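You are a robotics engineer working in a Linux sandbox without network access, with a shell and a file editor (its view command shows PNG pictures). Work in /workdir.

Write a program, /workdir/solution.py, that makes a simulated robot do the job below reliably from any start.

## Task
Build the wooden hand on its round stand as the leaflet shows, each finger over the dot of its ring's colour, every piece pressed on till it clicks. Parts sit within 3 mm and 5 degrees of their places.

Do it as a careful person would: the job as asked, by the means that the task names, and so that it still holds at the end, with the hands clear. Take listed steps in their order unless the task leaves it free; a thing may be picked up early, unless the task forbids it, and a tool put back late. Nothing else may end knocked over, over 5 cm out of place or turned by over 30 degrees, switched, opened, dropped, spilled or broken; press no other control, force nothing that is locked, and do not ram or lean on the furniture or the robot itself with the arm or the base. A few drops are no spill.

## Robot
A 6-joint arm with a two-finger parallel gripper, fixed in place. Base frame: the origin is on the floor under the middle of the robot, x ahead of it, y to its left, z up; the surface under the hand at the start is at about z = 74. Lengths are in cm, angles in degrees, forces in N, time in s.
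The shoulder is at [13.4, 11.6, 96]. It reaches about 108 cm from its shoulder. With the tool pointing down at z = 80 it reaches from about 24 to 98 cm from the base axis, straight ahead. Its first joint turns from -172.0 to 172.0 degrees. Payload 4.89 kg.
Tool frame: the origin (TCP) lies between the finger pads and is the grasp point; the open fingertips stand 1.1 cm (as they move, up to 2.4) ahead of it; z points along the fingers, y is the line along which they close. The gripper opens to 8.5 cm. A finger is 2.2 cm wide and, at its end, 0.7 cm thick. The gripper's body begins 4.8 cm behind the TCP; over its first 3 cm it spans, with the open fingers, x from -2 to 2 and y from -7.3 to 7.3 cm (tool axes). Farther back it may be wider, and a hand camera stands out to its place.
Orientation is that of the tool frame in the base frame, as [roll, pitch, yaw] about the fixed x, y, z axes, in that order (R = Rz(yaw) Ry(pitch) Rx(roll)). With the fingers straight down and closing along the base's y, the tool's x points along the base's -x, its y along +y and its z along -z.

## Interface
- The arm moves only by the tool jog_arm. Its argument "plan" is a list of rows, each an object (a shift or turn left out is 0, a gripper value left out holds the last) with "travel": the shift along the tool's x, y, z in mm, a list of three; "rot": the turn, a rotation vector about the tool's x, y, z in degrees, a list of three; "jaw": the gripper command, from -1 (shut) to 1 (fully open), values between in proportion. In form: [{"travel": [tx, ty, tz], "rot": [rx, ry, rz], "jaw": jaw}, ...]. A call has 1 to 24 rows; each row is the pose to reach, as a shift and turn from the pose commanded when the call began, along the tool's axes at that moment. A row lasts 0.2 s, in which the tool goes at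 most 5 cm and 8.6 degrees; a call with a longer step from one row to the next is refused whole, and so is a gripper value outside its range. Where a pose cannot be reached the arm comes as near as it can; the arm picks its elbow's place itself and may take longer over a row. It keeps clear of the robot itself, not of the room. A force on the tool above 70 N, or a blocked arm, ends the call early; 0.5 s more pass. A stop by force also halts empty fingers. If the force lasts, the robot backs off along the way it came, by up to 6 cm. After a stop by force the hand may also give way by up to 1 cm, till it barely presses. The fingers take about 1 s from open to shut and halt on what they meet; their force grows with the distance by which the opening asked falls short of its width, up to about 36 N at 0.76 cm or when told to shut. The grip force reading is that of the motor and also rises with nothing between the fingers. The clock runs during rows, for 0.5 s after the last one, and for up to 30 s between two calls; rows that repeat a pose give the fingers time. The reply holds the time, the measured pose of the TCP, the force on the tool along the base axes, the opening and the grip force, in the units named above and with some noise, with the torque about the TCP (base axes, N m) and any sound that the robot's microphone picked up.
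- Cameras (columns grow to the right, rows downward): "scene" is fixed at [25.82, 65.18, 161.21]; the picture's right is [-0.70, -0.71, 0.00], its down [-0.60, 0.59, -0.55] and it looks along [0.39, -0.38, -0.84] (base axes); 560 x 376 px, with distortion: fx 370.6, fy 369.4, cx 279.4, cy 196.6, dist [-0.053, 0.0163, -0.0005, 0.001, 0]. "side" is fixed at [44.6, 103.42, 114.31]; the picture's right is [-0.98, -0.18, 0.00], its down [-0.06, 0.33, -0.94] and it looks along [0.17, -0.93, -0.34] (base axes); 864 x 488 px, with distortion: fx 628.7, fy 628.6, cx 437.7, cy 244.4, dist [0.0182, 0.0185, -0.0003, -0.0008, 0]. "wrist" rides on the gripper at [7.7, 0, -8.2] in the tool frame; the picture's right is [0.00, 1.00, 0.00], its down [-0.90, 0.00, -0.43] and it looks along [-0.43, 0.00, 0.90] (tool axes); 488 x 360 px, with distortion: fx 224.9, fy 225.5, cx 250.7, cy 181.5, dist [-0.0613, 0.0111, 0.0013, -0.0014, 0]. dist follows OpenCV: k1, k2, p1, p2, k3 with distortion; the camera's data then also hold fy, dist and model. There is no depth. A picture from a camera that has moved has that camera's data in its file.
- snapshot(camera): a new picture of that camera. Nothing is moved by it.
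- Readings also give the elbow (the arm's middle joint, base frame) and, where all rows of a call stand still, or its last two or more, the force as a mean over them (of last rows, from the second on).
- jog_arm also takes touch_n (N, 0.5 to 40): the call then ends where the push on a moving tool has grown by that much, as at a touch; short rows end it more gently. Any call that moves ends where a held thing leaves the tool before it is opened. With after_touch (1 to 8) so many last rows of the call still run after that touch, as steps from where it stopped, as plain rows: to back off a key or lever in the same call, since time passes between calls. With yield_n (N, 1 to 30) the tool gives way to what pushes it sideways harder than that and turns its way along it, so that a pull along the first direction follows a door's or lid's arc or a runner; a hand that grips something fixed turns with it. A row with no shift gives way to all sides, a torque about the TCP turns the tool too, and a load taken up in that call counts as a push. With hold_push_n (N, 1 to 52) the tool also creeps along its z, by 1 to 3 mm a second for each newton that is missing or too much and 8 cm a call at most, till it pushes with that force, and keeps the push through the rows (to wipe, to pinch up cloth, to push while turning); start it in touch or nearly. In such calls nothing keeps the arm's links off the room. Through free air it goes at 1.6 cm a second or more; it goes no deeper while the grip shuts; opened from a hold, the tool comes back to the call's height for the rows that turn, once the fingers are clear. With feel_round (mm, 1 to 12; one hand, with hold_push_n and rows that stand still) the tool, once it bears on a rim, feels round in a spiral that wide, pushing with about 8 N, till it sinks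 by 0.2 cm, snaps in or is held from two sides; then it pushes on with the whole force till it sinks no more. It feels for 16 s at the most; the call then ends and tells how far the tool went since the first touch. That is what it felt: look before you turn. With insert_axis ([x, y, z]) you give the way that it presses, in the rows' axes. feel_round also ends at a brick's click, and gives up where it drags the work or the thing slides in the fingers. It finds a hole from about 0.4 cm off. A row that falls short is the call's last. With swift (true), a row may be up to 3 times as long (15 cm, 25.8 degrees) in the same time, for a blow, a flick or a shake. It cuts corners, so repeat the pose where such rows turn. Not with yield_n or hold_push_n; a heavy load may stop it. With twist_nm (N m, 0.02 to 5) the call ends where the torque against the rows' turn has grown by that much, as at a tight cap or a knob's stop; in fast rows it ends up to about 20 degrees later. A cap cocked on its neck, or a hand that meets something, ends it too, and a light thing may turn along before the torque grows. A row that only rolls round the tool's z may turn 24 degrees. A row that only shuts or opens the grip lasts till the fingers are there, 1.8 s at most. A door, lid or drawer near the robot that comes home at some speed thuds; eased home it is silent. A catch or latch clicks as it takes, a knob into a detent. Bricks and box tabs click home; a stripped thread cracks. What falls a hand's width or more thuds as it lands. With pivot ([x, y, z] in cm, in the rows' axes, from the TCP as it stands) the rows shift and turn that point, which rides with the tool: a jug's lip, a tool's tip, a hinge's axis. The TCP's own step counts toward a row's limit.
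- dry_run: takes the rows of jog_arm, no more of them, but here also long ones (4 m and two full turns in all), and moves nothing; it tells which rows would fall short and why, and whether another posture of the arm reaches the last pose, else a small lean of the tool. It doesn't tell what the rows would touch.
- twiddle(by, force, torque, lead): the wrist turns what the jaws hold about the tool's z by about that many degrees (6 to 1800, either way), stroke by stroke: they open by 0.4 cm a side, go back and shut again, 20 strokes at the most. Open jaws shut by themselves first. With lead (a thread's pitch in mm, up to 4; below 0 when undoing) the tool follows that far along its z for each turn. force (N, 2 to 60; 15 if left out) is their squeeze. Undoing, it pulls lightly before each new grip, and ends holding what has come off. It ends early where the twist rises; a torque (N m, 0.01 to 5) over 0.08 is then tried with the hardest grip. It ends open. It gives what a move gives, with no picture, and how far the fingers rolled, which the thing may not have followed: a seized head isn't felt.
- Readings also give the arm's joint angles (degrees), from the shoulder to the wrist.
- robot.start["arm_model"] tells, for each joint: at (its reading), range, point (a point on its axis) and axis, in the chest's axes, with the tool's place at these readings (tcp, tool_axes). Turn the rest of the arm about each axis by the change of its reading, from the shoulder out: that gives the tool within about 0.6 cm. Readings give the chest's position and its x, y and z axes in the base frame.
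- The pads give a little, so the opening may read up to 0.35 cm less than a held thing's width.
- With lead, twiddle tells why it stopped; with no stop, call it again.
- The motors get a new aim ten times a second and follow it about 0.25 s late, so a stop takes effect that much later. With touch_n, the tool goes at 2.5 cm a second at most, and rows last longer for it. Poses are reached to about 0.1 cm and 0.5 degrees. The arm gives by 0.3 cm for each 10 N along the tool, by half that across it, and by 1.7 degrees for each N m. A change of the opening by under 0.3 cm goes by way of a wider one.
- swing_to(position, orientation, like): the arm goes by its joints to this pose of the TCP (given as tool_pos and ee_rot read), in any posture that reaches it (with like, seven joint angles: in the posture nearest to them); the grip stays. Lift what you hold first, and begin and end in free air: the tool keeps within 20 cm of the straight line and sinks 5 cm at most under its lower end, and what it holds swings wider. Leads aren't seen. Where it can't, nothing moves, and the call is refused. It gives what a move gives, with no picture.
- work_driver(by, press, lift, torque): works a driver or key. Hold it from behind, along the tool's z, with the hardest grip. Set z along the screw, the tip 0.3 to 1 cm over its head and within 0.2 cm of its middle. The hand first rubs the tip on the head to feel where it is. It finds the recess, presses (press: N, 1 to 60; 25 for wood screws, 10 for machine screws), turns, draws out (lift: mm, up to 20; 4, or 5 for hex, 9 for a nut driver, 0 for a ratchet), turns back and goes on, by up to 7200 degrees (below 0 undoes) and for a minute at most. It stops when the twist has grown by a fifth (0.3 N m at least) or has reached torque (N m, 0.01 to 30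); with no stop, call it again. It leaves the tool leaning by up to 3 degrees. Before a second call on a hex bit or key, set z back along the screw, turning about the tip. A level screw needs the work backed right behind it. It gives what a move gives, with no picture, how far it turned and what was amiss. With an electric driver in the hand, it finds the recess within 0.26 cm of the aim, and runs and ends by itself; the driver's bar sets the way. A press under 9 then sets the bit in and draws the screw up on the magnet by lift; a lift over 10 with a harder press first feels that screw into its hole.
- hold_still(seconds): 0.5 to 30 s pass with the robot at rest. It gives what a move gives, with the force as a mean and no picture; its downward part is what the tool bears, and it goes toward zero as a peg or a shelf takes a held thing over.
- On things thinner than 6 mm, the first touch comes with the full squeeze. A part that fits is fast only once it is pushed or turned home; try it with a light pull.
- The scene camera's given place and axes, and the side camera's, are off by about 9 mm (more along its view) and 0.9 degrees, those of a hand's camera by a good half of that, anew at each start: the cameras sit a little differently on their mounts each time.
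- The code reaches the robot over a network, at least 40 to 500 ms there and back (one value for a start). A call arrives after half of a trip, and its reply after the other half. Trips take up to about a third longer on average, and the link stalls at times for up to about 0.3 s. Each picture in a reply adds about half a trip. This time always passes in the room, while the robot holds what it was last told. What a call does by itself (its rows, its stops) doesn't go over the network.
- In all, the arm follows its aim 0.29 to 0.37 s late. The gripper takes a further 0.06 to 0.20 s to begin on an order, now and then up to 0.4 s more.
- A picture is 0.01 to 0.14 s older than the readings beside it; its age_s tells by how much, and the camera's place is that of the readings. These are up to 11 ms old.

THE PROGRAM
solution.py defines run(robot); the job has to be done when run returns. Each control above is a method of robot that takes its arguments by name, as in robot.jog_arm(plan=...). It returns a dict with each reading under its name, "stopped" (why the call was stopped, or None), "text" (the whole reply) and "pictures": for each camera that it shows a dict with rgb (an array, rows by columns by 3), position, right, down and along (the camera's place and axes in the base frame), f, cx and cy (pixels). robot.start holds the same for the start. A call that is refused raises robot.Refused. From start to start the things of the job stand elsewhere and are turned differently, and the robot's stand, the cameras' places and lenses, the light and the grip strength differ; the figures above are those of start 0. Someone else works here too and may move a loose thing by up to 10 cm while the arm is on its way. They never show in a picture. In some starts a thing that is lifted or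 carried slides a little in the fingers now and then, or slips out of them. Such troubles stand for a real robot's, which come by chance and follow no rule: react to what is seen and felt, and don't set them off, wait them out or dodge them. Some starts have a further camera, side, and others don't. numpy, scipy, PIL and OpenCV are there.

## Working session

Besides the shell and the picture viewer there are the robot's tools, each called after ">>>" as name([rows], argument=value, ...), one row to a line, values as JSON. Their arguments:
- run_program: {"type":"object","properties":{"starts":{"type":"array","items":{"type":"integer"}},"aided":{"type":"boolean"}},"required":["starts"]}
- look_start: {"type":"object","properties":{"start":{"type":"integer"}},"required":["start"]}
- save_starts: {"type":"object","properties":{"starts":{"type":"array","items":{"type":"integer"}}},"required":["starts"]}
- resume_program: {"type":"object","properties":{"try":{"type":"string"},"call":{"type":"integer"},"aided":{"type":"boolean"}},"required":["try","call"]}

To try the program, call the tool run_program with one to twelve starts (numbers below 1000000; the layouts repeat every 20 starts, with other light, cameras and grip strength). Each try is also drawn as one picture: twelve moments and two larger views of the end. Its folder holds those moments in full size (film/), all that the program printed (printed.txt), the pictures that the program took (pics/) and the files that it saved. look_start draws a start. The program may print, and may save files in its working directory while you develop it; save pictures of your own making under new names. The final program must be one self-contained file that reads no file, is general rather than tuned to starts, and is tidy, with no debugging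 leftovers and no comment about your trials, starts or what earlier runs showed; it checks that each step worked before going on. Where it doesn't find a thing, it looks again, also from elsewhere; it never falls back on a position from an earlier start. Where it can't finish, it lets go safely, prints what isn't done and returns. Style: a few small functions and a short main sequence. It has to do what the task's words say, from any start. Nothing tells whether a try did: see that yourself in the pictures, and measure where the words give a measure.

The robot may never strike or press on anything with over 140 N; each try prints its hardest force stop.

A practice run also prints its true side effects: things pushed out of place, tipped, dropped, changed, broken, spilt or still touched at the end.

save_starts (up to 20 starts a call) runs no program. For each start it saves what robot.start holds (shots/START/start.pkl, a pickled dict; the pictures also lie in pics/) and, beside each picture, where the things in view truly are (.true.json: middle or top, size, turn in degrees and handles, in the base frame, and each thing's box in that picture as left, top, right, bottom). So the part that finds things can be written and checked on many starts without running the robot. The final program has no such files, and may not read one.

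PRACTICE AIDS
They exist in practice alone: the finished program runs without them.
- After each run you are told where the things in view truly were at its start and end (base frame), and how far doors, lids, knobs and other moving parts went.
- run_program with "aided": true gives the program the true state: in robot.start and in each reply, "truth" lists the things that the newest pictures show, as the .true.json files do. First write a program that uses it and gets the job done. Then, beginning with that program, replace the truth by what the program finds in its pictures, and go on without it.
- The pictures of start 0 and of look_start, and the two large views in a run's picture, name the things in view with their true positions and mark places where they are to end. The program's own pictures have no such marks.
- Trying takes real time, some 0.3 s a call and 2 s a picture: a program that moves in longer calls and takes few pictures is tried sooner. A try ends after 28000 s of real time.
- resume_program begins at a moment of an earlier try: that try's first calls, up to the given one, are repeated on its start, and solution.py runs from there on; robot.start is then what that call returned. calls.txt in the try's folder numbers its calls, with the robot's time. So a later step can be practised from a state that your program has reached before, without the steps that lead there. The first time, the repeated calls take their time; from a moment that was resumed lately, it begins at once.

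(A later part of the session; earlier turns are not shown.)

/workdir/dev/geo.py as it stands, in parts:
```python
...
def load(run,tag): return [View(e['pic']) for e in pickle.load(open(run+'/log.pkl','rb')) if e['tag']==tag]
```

View /workdir/v/a.png

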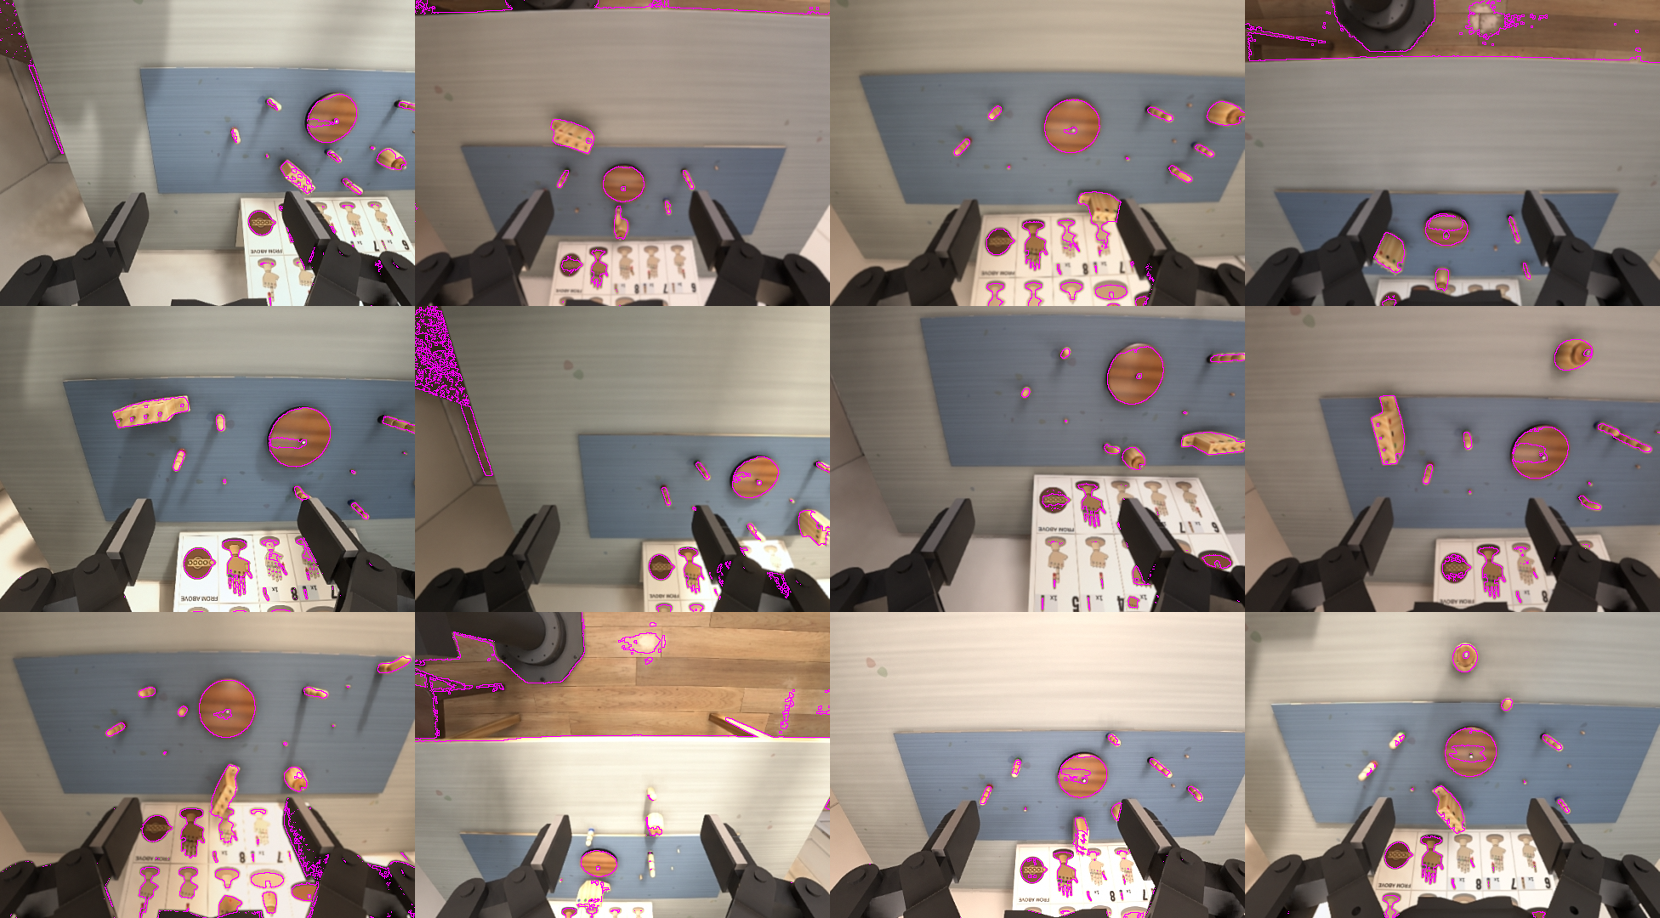

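```bash
cd /workdir; ls; ls dev runs shots/0 shots/0/pics; cat dev/lib0.py; cat dev/geo.py
```

```text
dev
pics
runs
shots
solution.py
start0
v
dev:
geo.py
lib0.py
mont.py
t1.py
t2.py
t3.py
t4.py
t5.py

runs:
002_start7
003_start7
004_start13
005_start13
006_start13
007_start2
008_start16
008_start5
008_start9
009_start22
009_start23
009_start24
009_start27
009_start29
009_start31
009_start32
009_start33
009_start35
009_start36
009_start37
009_start39

shots/0:
pics
start.pkl

shots/0/pics:
000_scene.json
000_scene.png
000_scene.true.json
000_side.json
000_side.png
000_side.true.json
000_wrist.json
000_wrist.png
000_wrist.true.json
import numpy as np, cv2, pickle, json
from scipy.spatial.transform import Rotation as Rot
CAM=np.array([7.7,0,-8.2]); 
CAMR=np.array([[0,1,0],[-0.9028,0,-0.43],[-0.43,0,0.9028]]).T
def down(yaw):
    return Rot.from_euler('z',yaw,degrees=True).as_matrix()@np.diag([-1.,1,-1])
class Arm:
    def __init__(s,robot):
        s.r=robot; s.last=robot.start; s.log=[]; s.truth={}; s.upd(robot.start)
    def upd(s,rep):
        s.last=rep
        if 'tool_pos' in rep:
            s.p=np.array(rep['tool_pos'],float); s.R=Rot.from_euler('xyz',rep['ee_rot'],degrees=True).as_matrix()
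        t=rep.get('truth')
        if t:
            for th in (t if isinstance(t,list) else t.get('things',[])): s.truth[th['name']]=th
        return rep
    def rows(s,p,R,step=4.5,ang=8,jaw=None):
        d=s.R.T@(np.array(p)-s.p); rv=Rot.from_matrix(s.R.T@R).as_rotvec(degrees=True)
        n=max(1,int(np.ceil(max(np.linalg.norm(d)/step,np.linalg.norm(rv)/ang))))
        out=[{'travel':(d*10*k/n).tolist(),'rot':(rv*k/n).tolist()} for k in range(1,n+1)]
        if jaw is not None:
            for o in out:o['jaw']=jaw
        return out
    def go(s,p,R=None,step=4.5,jaw=None,**kw):
        R=s.R if R is None else R
        while True:
            rows=s.rows(p,R,step,jaw=jaw)
            if len(rows)<=20:
                return s.upd(s.r.jog_arm(plan=rows+([] if kw else [rows[-1]]*4),**kw))
            s.upd(s.r.jog_arm(plan=rows[:20],**kw))
            if s.last['stopped']: return s.last
    def jaw(s,gap):
        return s.upd(s.r.jog_arm(plan=[{'jaw':float(np.clip(gap/8.5*2-1,-1,1))}]))
    def snap(s,tag,cam='wrist'):
        rep=s.upd(s.r.snapshot(camera=cam))
        s.log.append(dict(tag=tag,p=s.p.copy(),R=s.R.copy(),pic=rep['pictures'][cam],truth=dict(s.truth),gap=rep.get('finger_gap')))
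        cv2.imwrite(f'x_{len(s.log)-1:02d}_{tag}.png',rep['pictures'][cam]['rgb'][...,::-1])
        return rep['pictures'][cam]
    def save(s): pickle.dump(s.log,open('log.pkl','wb'))
    def aim(s,target,dist,yaw,pitch):
        """camera looks at target from dist; pitch= tool tilt (positive: fingers swing forward)"""
        R=down(yaw)@Rot.from_euler('y',-pitch,degrees=True).as_matrix()
        c=np.array(target)-R@CAMR[:,2]*dist
        return c-R@CAM,R
def brief(r):
    t=r['text'].split('\n'); keep=[l[:110] for l in t if not l.startswith(('mean force','stopped in row','joint','elbow','chest','clock','tool_pos','ee_rot','wrist_force','torque','finger_gap','grasp_force'))]
    return f"{r.get('clock')} F{r.get('wrist_force')} g{r.get('finger_gap')} {keep or ''} {(r['stopped'] or '')[:60]}"
def precise(a,p,R=None,n=4,tol=0.03,quiet=True):
    R=a.R if R is None else R
    for k in range(n):
        r=a.go(p,R)
        if not quiet: print('   precise',brief(r))
        if np.linalg.norm(a.p-p)<tol and Rot.from_matrix(a.R.T@R).magnitude()<0.003: break
    return r
OFF=np.array([-0.07,0.05,0.1])
import numpy as np, cv2, pickle, sys
from scipy.spatial.transform import Rotation as Rot
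from scipy.ndimage import map_coordinates
from scipy.optimize import least_squares
def rv(v): return Rot.from_rotvec(v).as_matrix()
def rz(a): return rv([0,0,np.radians(a)])
class View:
    def __init__(s,pic):
        s.rgb=pic['rgb']; s.R0=Rot.from_matrix(np.array([pic['right'],pic['down'],pic['along']]).T).as_matrix(); s.c0=np.array(pic['position'],float)
        s.f=np.array([pic['f'],pic['fy']]); s.c=np.array([pic['cx'],pic['cy']]); s.d=np.array(pic['dist'])
        f=s.rgb.astype(np.float32); s.img=f
        s.feat=np.dstack([f[...,0]-f[...,2],(f[...,0]-f[...,1]),f.mean(2)*0.5])
    def cam(s,X,he): return ((X-s.c0)@s.R0-he[:3])@rv(he[3:])
    def proj(s,X,he):
        P=s.cam(X,he); x,y=P[...,0]/P[...,2],P[...,1]/P[...,2]; r=x*x+y*y; k1,k2,p1,p2,_=s.d
        k=1+k1*r+k2*r*r
        return np.stack([x*k+2*p1*x*y+p2*(r+2*x*x),y*k+p1*(r+2*y*y)+2*p2*x*y],-1)*s.f+s.c
    def ray(s,uv,he):
        K=np.array([[s.f[0],0,s.c[0]],[0,s.f[1],s.c[1]],[0,0,1]])
        n=cv2.undistortPoints(np.array(uv,float).reshape(-1,1,2),K,s.d).reshape(-1,2)
        d=np.c_[n,np.ones(len(n))]@(s.R0@rv(he[3:])).T
        return s.c0+s.R0@he[:3],d
def lathe(prof,at=(0,0,0),R=np.eye(3),n=32):
    a=np.arange(n)*2*np.pi/n
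    return np.concatenate([np.c_[r*np.cos(a),r*np.sin(a),np.full(n,z)] for r,z in prof])@R.T+at
def contour(v,pieces,he,step=2.5,use=None):
    """returns index a,b,t (into concatenated verts) and normals"""
    off=np.cumsum([0]+[len(p) for p in pieces]); V=np.concatenate(pieces)
    P=v.cam(V,he); q=(P[:,:2]/P[:,2:]*v.f[0]).astype(np.float32)
    hulls=[cv2.convexHull(q[off[k]:off[k+1]],returnPoints=False)[:,0]+off[k] for k in range(len(pieces))]
    out=[]
    for k,h in enumerate(hulls):
        if use is not None and k not in use: continue
        h2=np.roll(h,-1); e=q[h2]-q[h]; L=np.linalg.norm(e,axis=1); cum=np.r_[0,np.cumsum(L)]
        sdist=np.arange(step/2,cum[-1],step); i=np.searchsorted(cum,sdist)-1; t=(sdist-cum[i])/L[i]
        pts=q[h[i]]+e[i]*t[:,None]; n=np.c_[e[i,1],-e[i,0]]/L[i,None]
        keep=np.ones(len(t),bool)
        for j,g in enumerate(hulls):
            if j!=k:
                keep&=np.array([cv2.pointPolygonTest(q[g],(float(p[0]),float(p[1])),True)<-0.3 for p in pts+n*1.0])
        out.append(np.c_[h[i],h2[i],t,n][keep])
    return np.concatenate(out)
def pts(V,c): return V[c[:,0].astype(int)]*(1-c[:,2:3])+V[c[:,1].astype(int)]*c[:,2:3]
def edges(v,uv,n,L):
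    s=np.arange(-L-1,L+1.01,0.5); g=(uv[:,None]+n[:,None]*s[None,:,None]).astype(np.float32)
    pr=cv2.remap(cv2.GaussianBlur(v.feat,(0,0),0.6),g[...,0],g[...,1],cv2.INTER_CUBIC)
    d=pr[:,2:]-pr[:,:-2]; m=np.linalg.norm(d,axis=2); s=s[1:-1]
    k=np.argmax((m*np.exp(-0.5*(s/L)**2))[:,1:-1],1)+1; r=np.arange(len(k))
    a,b,c=m[r,k-1],m[r,k],m[r,k+1]
    ok=(b>=a)&(b>=c)&(b>5)&(uv[:,0]>3)&(uv[:,1]>3)&(uv[:,0]<v.rgb.shape[1]-4)&(uv[:,1]<v.rgb.shape[0]-4)
    o=s[k]+0.5*np.clip(0.5*(a-c)/(a-2*b+c-1e-6),-1,1)
    return uv+n*o[:,None],ok
def fit(views,build,x0,Ls=(8,5,3,2,2),prior=None,use=None,verbose=True):
    x=np.array(x0,float)
    for L in Ls:
        pieces,he=build(x); V=np.concatenate(pieces); obs=[]
        for v in views:
            c=contour(v,pieces,he,use=use); e,ok=edges(v,v.proj(pts(V,c),he),c[:,3:5],L); obs.append((v,c[ok],e[ok]))
        def res(x):
            pieces,he=build(x); V=np.concatenate(pieces)
            r=[((v.proj(pts(V,c),he)-e)*c[:,3:5]).sum(1) for v,c,e in obs]
            if prior is not None: r.append((x-x0)/prior*0.1)
            return np.concatenate(r)
        sol=least_squares(res,x,loss='cauchy',f_scale=L/5,x_scale='jac',max_nfev=12); x=sol.x
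    if verbose: print('n',len(sol.fun),'mad',np.median(abs(sol.fun)).round(3))
    return x
def draw(v,pieces,he,scale=4,pad=12):
    V=np.concatenate(pieces); c=contour(v,pieces,he,step=1.5); uv=v.proj(pts(V,c),he)
    lo=np.maximum(uv.min(0)-pad,0).astype(int); hi=(uv.max(0)+pad).astype(int)
    im=cv2.resize(v.rgb[lo[1]:hi[1],lo[0]:hi[0],::-1],None,fx=scale,fy=scale,interpolation=cv2.INTER_CUBIC)
    for p in (uv-lo+0.5)*scale-0.5: cv2.circle(im,(int(round(p[0])),int(round(p[1]))),1,(255,0,255),-1)
    return im
def load(run,tag): return [View(e['pic']) for e in pickle.load(open(run+'/log.pkl','rb')) if e['tag']==tag]
```

```bash
cd /workdir; cat solution.py; cat dev/mont.py; python3 -c "
import pickle
s=pickle.load(open('shots/0/start.pkl','rb'))
for k,v in s.items():
    if k=='pictures':
        for c,p in v.items(): print(c,{a:(b.shape if hasattr(b,'shape') and b.ndim>1 else b) for a,b in p.items()})
    else: print(k,v)
"; cat shots/0/pics/000_scene.true.json | head -80
```

```text
import numpy as np, cv2, pickle, json
from scipy.spatial.transform import Rotation as Rot
CAM=np.array([7.7,0,-8.2]); 
CAMR=np.array([[0,1,0],[-0.9028,0,-0.43],[-0.43,0,0.9028]]).T
def down(yaw):
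    return Rot.from_euler('z',yaw,degrees=True).as_matrix()@np.diag([-1.,1,-1])
class Arm:
    def __init__(s,robot):
        s.r=robot; s.last=robot.start; s.log=[]; s.truth={}; s.upd(robot.start)
    def upd(s,rep):
        s.last=rep
        if 'tool_pos' in rep:
            s.p=np.array(rep['tool_pos'],float); s.R=Rot.from_euler('xyz',rep['ee_rot'],degrees=True).as_matrix()
        t=rep.get('truth')
        if t:
            for th in (t if isinstance(t,list) else t.get('things',[])): s.truth[th['name']]=th
        return rep
    def rows(s,p,R,step=4.5,ang=8,jaw=None):
        d=s.R.T@(np.array(p)-s.p); rv=Rot.from_matrix(s.R.T@R).as_rotvec(degrees=True)
        n=max(1,int(np.ceil(max(np.linalg.norm(d)/step,np.linalg.norm(rv)/ang))))
        out=[{'travel':(d*10*k/n).tolist(),'rot':(rv*k/n).tolist()} for k in range(1,n+1)]
        if jaw is not None:
            for o in out:o['jaw']=jaw
        return out
    def go(s,p,R=None,step=4.5,jaw=None,**kw):
        R=s.R if R is None else R
        while True:
            rows=s.rows(p,R,step,jaw=jaw)
            if len(rows)<=20:
                return s.upd(s.r.jog_arm(plan=rows+([] if kw else [rows[-1]]*4),**kw))
            s.upd(s.r.jog_arm(plan=rows[:20],**kw))
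            if s.last['stopped']: return s.last
    def jaw(s,gap):
        return s.upd(s.r.jog_arm(plan=[{'jaw':float(np.clip(gap/8.5*2-1,-1,1))}]))
    def snap(s,tag,cam='wrist'):
        rep=s.upd(s.r.snapshot(camera=cam))
        s.log.append(dict(tag=tag,p=s.p.copy(),R=s.R.copy(),pic=rep['pictures'][cam],truth=dict(s.truth),gap=rep.get('finger_gap')))
        cv2.imwrite(f'x_{len(s.log)-1:02d}_{tag}.png',rep['pictures'][cam]['rgb'][...,::-1])
        return rep['pictures'][cam]
    def save(s): pickle.dump(s.log,open('log.pkl','wb'))
    def aim(s,target,dist,yaw,pitch):
        """camera looks at target from dist; pitch= tool tilt (positive: fingers swing forward)"""
        R=down(yaw)@Rot.from_euler('y',-pitch,degrees=True).as_matrix()
        c=np.array(target)-R@CAMR[:,2]*dist
        return c-R@CAM,R
def brief(r):
    t=r['text'].split('\n'); keep=[l[:110] for l in t if not l.startswith(('mean force','stopped in row','joint','elbow','chest','clock','tool_pos','ee_rot','wrist_force','torque','finger_gap','grasp_force'))]
    return f"{r.get('clock')} F{r.get('wrist_force')} g{r.get('finger_gap')} {keep or ''} {(r['stopped'] or '')[:60]}"
def precise(a,p,R=None,n=4,tol=0.03,quiet=True):
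    R=a.R if R is None else R
    for k in range(n):
        r=a.go(p,R)
        if not quiet: print('   precise',brief(r))
        if np.linalg.norm(a.p-p)<tol and Rot.from_matrix(a.R.T@R).magnitude()<0.003: break
    return r
OFF=np.array([-0.07,0.05,0.1])
def rz(a): return Rot.from_euler('z',a,degrees=True).as_matrix()
def run(robot):
    a=Arm(robot)
    def base(name):
        t=a.truth[name]; c=np.array(t['centre'])+OFF; c[2]=t['foot_top_z'][0]+OFF[2]
        return c+rz(t['yaw'])@[{'wooden palm':1.1,'wooden thumb':.43}.get(name,0),0,0],t['yaw']
    def job(name,h,pre):
        b,yaw=base(name); b0=b
        if np.hypot(*b[:2])>92: return
        a.go([*b[:2],94],down(0),jaw=pre/8.5*2-1); a.snap(name+'_look'); b,yaw=base(name)
        if np.linalg.norm(b-b0)>0.3: print('MOVED',name,b0,b)
        y=(yaw+90)%180-90 if 'palm' in name else 0
        R=down(y); a.go([*b[:2],94],R); a.go(b+[0,0,h],R,step=2.5)
        r=a.jaw(0); out=[]
        def inhand(tag):
            a.snap(name+'_'+tag); t=a.truth[name]
            out.append((*(a.R.T@(np.array(t['centre'])-a.p)).round(2),t['tilt']))
        inhand('closed'); p0=a.p.copy()
        for p,R2 in (([*b[:2],95],R),([55,30,95],down(0)),([*b[:2],95],R),(p0+[0,0,1.5],R)):
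            r=a.go(p,R2)
            if r['stopped'] or r['finger_gap']<0.5:
                print(name,'LOST',len(out),brief(r),r['tool_pos'],r['stopped']); a.jaw(8.5); a.snap('lost'); a.snap('lost','scene'); t=a.truth[name]; print('  ',t['centre'],t['tilt']); break
            inhand('carry')
        else:
            a.upd(robot.jog_arm(plan=[{'travel':[0,0,k*3]} for k in range(1,8)],touch_n=3)); a.jaw(pre); a.go([*b[:2],94])
        o=np.array(out); d=o-o[0]
        print(name,'steady' if abs(d[:,:3]).max()<0.16 and abs(d[:,3]).max()<3 else ('SLID',o.tolist()))
    job('wooden wrist',6.1,5); job('wooden palm',6.2,4); job('red-ringed finger',5.6,3.5); job('green-ringed finger',5.9,3.5)
    a.save()
import sys,cv2,numpy as np
def mont(files,out,cols=2,scale=1.5,crop=None):
    ims=[]
    for f in files:
        im=cv2.imread(f) if isinstance(f,str) else f
        if crop: im=im[crop[1]:crop[3],crop[0]:crop[2]]
        ims.append(cv2.resize(im,None,fx=scale,fy=scale,interpolation=cv2.INTER_CUBIC))
    h=max(i.shape[0] for i in ims); w=max(i.shape[1] for i in ims)
    ims=[cv2.copyMakeBorder(i,0,h-i.shape[0],0,w-i.shape[1],cv2.BORDER_CONSTANT) for i in ims]
    while len(ims)%cols: ims.append(np.zeros_like(ims[0]))
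    cv2.imwrite(out,np.vstack([np.hstack(ims[i:i+cols]) for i in range(0,len(ims),cols)]))
if __name__=='__main__':
    out,cols,scale=sys.argv[1],int(sys.argv[2]),float(sys.argv[3]); rest=sys.argv[4:]
    crop=None
    if ',' in rest[0]: crop=[int(x) for x in rest[0].split(',')]; rest=rest[1:]
    mont(rest,out,cols,scale,crop)
stopped None
text clock: 0.0
tool_pos: [58.79, -17.75, 100.7]
ee_rot: [-180.0, 0.0, -180.0]
wrist_force: [-0.5, -0.8, 0.2]
torque: [0.0, 0.0, 0.03]
finger_gap: 8.53
grasp_force: 0.1
joint angles: [-32.5, 9.6, 0.0, 99.8, 109.4, 90.0, -32.6]
elbow: [12.31, -3.27, 137.97]
chest position: [-0.0, -0.01, 96.0]
chest axes: [[1.0, 0.0004, 0.0], [-0.0004, 1.0, 0.0], [0.0, 0.0, 1.0]]
clock 0.0
tool_pos [58.79, -17.75, 100.7]
ee_rot [-180.0, 0.0, -180.0]
wrist_force [-0.5, -0.8, 0.2]
torque [0.0, 0.0, 0.03]
finger_gap 8.53
grasp_force 0.1
joint angles [-32.5, 9.6, 0.0, 99.8, 109.4, 90.0, -32.6]
elbow [12.31, -3.27, 137.97]
chest position [-0.0, -0.01, 96.0]
chest axes [[1.0, 0.0004, 0.0], [-0.0004, 1.0, 0.0], [0.0, 0.0, 1.0]]
scene {'position': array([ 25.82,  65.18, 161.21]), 'right': array([-0.7015, -0.7127,  0.    ]), 'down': array([-0.5971,  0.5878, -0.5458]), 'along': array([ 0.389 , -0.3829, -0.8379]), 'f': 370.6, 'cx': 279.4, 'cy': 196.6, 'fy': 369.4, 'dist': array([-0.053 ,  0.0163, -0.0005,  0.001 ,  0.    ]), 'model': 'radial', 'age_s': 0.142, 'rgb': (376, 560, 3)}
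wrist {'position': array([ 51.08, -17.78, 108.91]), 'right': array([ 0.e+00,  1.e+00, -3.e-04]), 'down': array([9.033e-01, 1.000e-04, 4.289e-01]), 'along': array([ 4.289e-01, -3.000e-04, -9.033e-01]), 'f': 224.9, 'cx': 250.7, 'cy': 181.5, 'fy': 225.5, 'dist': array([-0.0613,  0.0111,  0.0013, -0.0014,  0.    ]), 'model': 'radial', 'age_s': 0.125, 'rgb': (360, 488, 3)}
side {'position': array([ 44.6 , 103.42, 114.31]), 'right': array([-0.9844, -0.1761,  0.    ]), 'down': array([-0.059 ,  0.33  , -0.9421]), 'along': array([ 0.1659, -0.9274, -0.3352]), 'f': 628.7, 'cx': 437.7, 'cy': 244.4, 'fy': 628.6, 'dist': array([ 0.0182,  0.0185, -0.0003, -0.0008,  0.    ]), 'model': 'radial', 'age_s': 0.138, 'rgb': (488, 864, 3)}
arm_model {'at': [-32.53, 9.59, 0.0, 99.76, 109.35, 90.0, -32.55], 'range': [[-170.0, 170.0], [-95.0, 112.0], [0.0, 0.0], [2.0, 164.0], [-66.0, 273.0], [-170.0, 170.0], [-175.0, 175.0]], 'point': [[6.0, 0.0, 0.0], [13.42, 11.63, 0.0], [13.42, 11.63, 0.0], [12.35, -3.22, 41.91], [43.53, -23.11, 28.92], [50.36, -12.4, 28.92], [58.79, -17.78, 18.92]], 'axis': [[0.0, 0.0, 1.0], [0.5378, 0.8431, 0.0], [0.0, 0.0, 0.0], [0.5378, 0.8431, 0.0], [-0.5378, -0.8431, 0.0], [-0.8431, 0.5378, 0.0], [0.0, 0.0, -1.0]], 'slides': [False, False, False, False, False, False, False], 'tcp': [58.79, -17.78, 4.71], 'tool_axes': [[-1.0, -0.0004, 0.0], [-0.0004, 1.0, 0.0], [0.0, 0.0, -1.0]]}
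{"time_s": 0.0, "things": [{"name": "wooden wrist", "centre": [53.4, 51.7, 77.4], "size": [4.5, 4.5, 5.9], "yaw": 52.0, "tilt": 15, "foot_top_z": [73.7, 81.1], "box": [229, 280, 248, 300]}, {"name": "wooden palm", "centre": [76.3, 20.6, 78.9], "size": [9.9, 2.4, 8.2], "yaw": 84.0, "tilt": 0, "foot_top_z": [74.8, 83.0], "box": [252, 142, 285, 171]}, {"name": "black-ringed finger", "centre": [61.5, 46.5, 78.5], "size": [1.6, 1.6, 7.5], "yaw": -90.0, "tilt": 0, "foot_top_z": [74.8, 82.3], "box": [229, 241, 239, 259]}, {"name": "green-ringed finger", "centre": [61.5, 17.5, 78.2], "size": [1.6, 1.6, 6.9], "yaw": -90.0, "tilt": 0, "foot_top_z": [74.8, 81.7], "box": [312, 172, 319, 191]}, {"name": "red-ringed finger", "centre": [68.0, 10.5, 78.1], "size": [1.6, 1.6, 6.6], "yaw": -90.0, "tilt": 0, "foot_top_z": [74.8, 81.4], "box": [312, 145, 318, 163]}, {"name": "blue-ringed finger", "centre": [62.5, 55.7, 77.4], "size": [1.6, 1.6, 5.3], "yaw": -41.0, "tilt": 0, "foot_top_z": [74.8, 80.1], "box": [197, 267, 207, 280]}, {"name": "wooden thumb", "centre": [81.0, 30.9, 77.4], "size": [2.7, 1.8, 5.3], "yaw": -96.0, "tilt": 0, "foot_top_z": [74.8, 80.1], "box": [225, 164, 236, 177]}]}
```

View /workdir/start0/pics/000_scene.png

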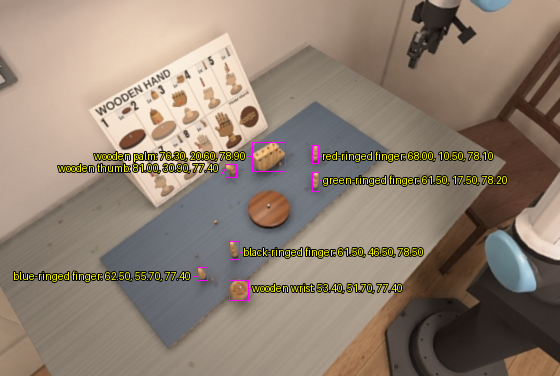

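```bash
cd /workdir; ls runs/004_start13 runs/008_start9 runs/009_start22 runs/006_start13| head -150; python3 dev/mont.py v/a.png 4 0.8 $(ls runs/004_start13/x_*.png | awk 'NR%3==1' | head -12)
```

```text
runs/004_start13:
calls.txt
film
film.png
log.pkl
pics
printed.txt
solution.py
x_00_start.png
x_01_stand.png
x_02_stand.png
x_03_stand.png
x_04_stand.png
x_05_stand.png
x_06_stand.png
x_07_stand.png
x_08_stand.png
x_09_palm.png
x_10_palm.png
x_11_palm.png
x_12_palm.png
x_13_palm.png
x_14_palm.png
x_15_palm.png
x_16_palm.png
x_17_palm.png
x_18_thumb.png
x_19_thumb.png
x_20_thumb.png
x_21_thumb.png
x_22_thumb.png
x_23_black.png
x_24_black.png
x_25_black.png
x_26_blue.png
x_27_blue.png
x_28_green.png
x_29_green.png

runs/006_start13:
calls.txt
film
film.png
log.pkl
pics
printed.txt
solution.py
x_00_wrist_held.png
x_01_wrist_over.png
x_02_wrist_on.png
x_03_wrist_after.png
x_04_palm_held.png
x_05_palm_over.png
x_06_palm_on.png
x_07_palm_after.png
x_08_black_held.png
x_09_black_over.png
x_10_black_on.png
x_11_black_after.png
x_12_green_held.png
x_13_green_over.png
x_14_green_on.png
x_15_green_after.png
x_16_red_held.png
x_17_red_over.png
x_18_red_on.png
x_19_red_after.png
x_20_blue_held.png
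x_21_blue_over.png
x_22_blue_on.png
x_23_blue_after.png

runs/008_start9:
calls.txt
film
film.png
log.pkl
pics
printed.txt
solution.py
x_00_look.png
x_01_look.png
x_02_wooden wrist_closed.png
x_03_wooden wrist_lifted.png
x_04_wooden wrist_over.png
x_05_wooden wrist_on.png
x_06_wooden wrist_after.png
x_07_look.png
x_08_wooden palm_closed.png
x_09_wooden palm_lifted.png
x_10_wooden palm_over.png
x_11_wooden palm_on.png
x_12_wooden palm_after.png
x_13_look.png
x_14_black-ringed finger_closed.png
x_15_black-ringed finger_lifted.png
x_16_black-ringed finger_on.png
x_17_black-ringed finger_after.png
x_18_look.png
x_19_green-ringed finger_closed.png
x_20_green-ringed finger_lifted.png
x_21_green-ringed finger_over.png
x_22_green-ringed finger_on.png
x_23_green-ringed finger_after.png
x_24_look.png
x_25_red-ringed finger_closed.png
x_26_red-ringed finger_lifted.png
x_27_red-ringed finger_over.png
x_28_red-ringed finger_on.png
x_29_red-ringed finger_after.png
x_30_look.png
x_31_blue-ringed finger_closed.png
x_32_blue-ringed finger_lifted.png
x_33_blue-ringed finger_over.png
x_34_blue-ringed finger_on.png
x_35_blue-ringed finger_after.png
x_36_look.png
x_37_wooden thumb_closed.png
x_38_wooden thumb_lifted.png
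x_39_wooden thumb_over.png
x_40_wooden thumb_on.png
x_41_wooden thumb_after.png
x_42_final.png
x_43_final.png
x_44_final.png
x_45_final.png
x_46_final.png
x_47_final.png

runs/009_start22:
calls.txt
film
film.png
log.pkl
pics
printed.txt
solution.py
x_00_wooden wrist_look.png
x_01_wooden wrist_closed.png
x_02_wooden wrist_carry.png
x_03_wooden wrist_carry.png
x_04_wooden wrist_carry.png
x_05_wooden wrist_carry.png
x_06_wooden palm_look.png
x_07_wooden palm_closed.png
x_08_wooden palm_carry.png
x_09_wooden palm_carry.png
x_10_wooden palm_carry.png
x_11_wooden palm_carry.png
x_12_red-ringed finger_look.png
```

View /workdir/v/a.png

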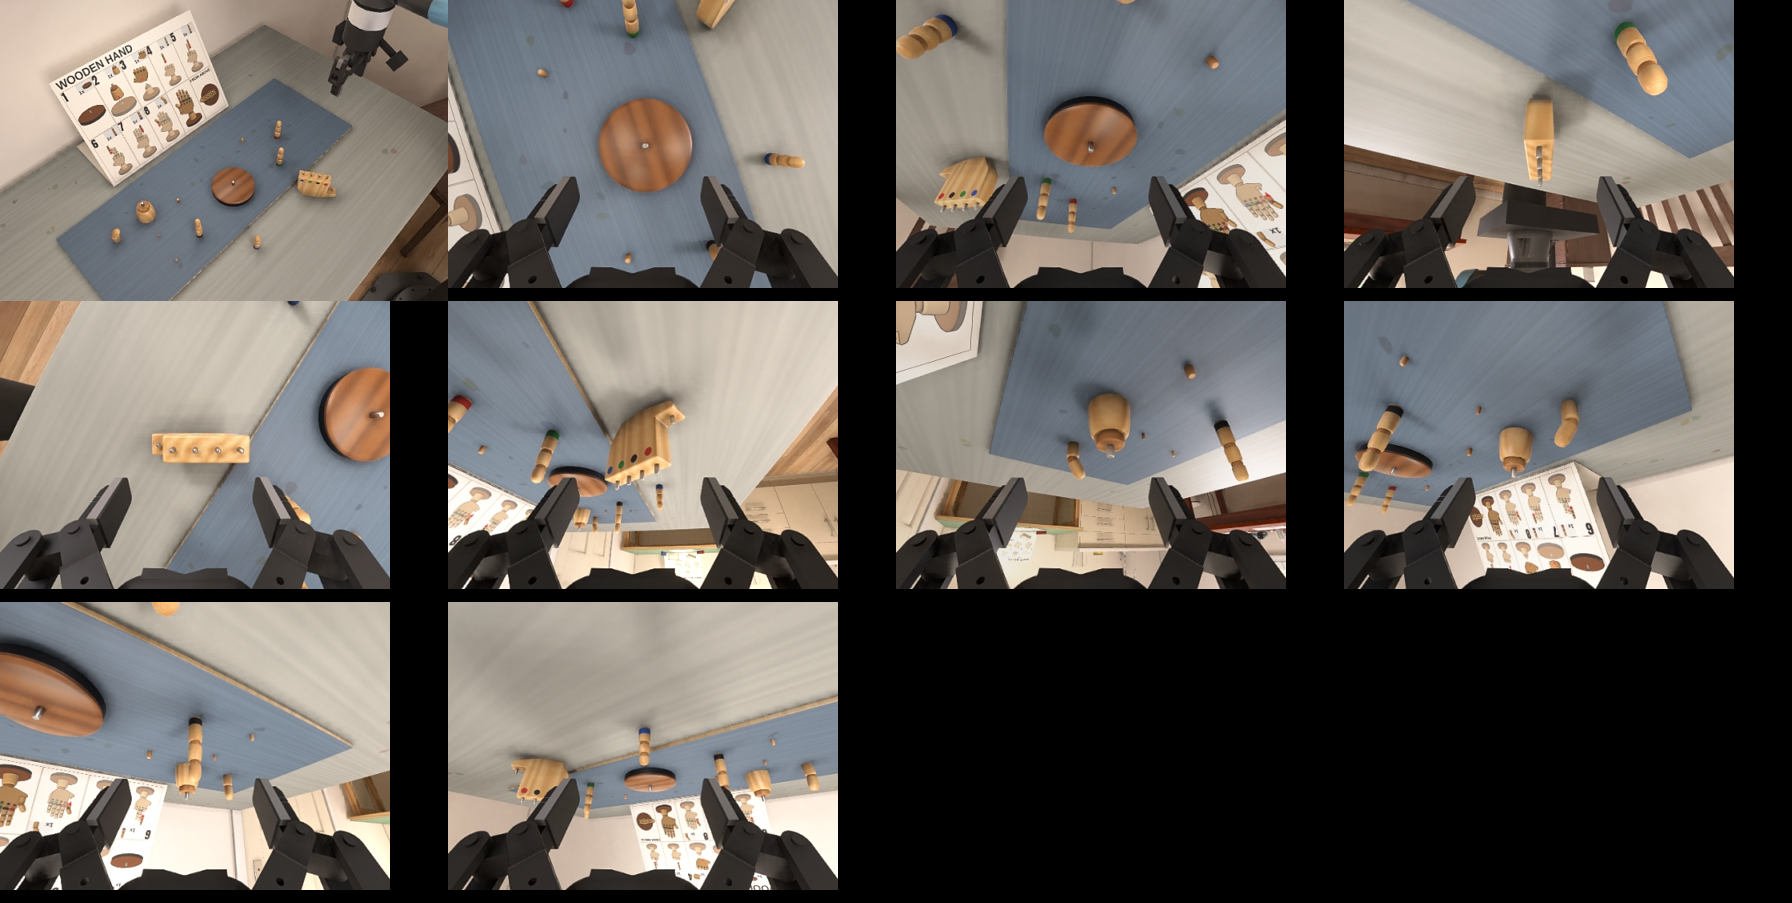

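```bash
cd /workdir; python3 dev/mont.py v/a.png 4 0.9 $(for s in 15 19 1 10 18 4; do echo shots/$s/pics/000_scene.png shots/$s/pics/000_wrist.png; done)
```

```text
(no output)
```

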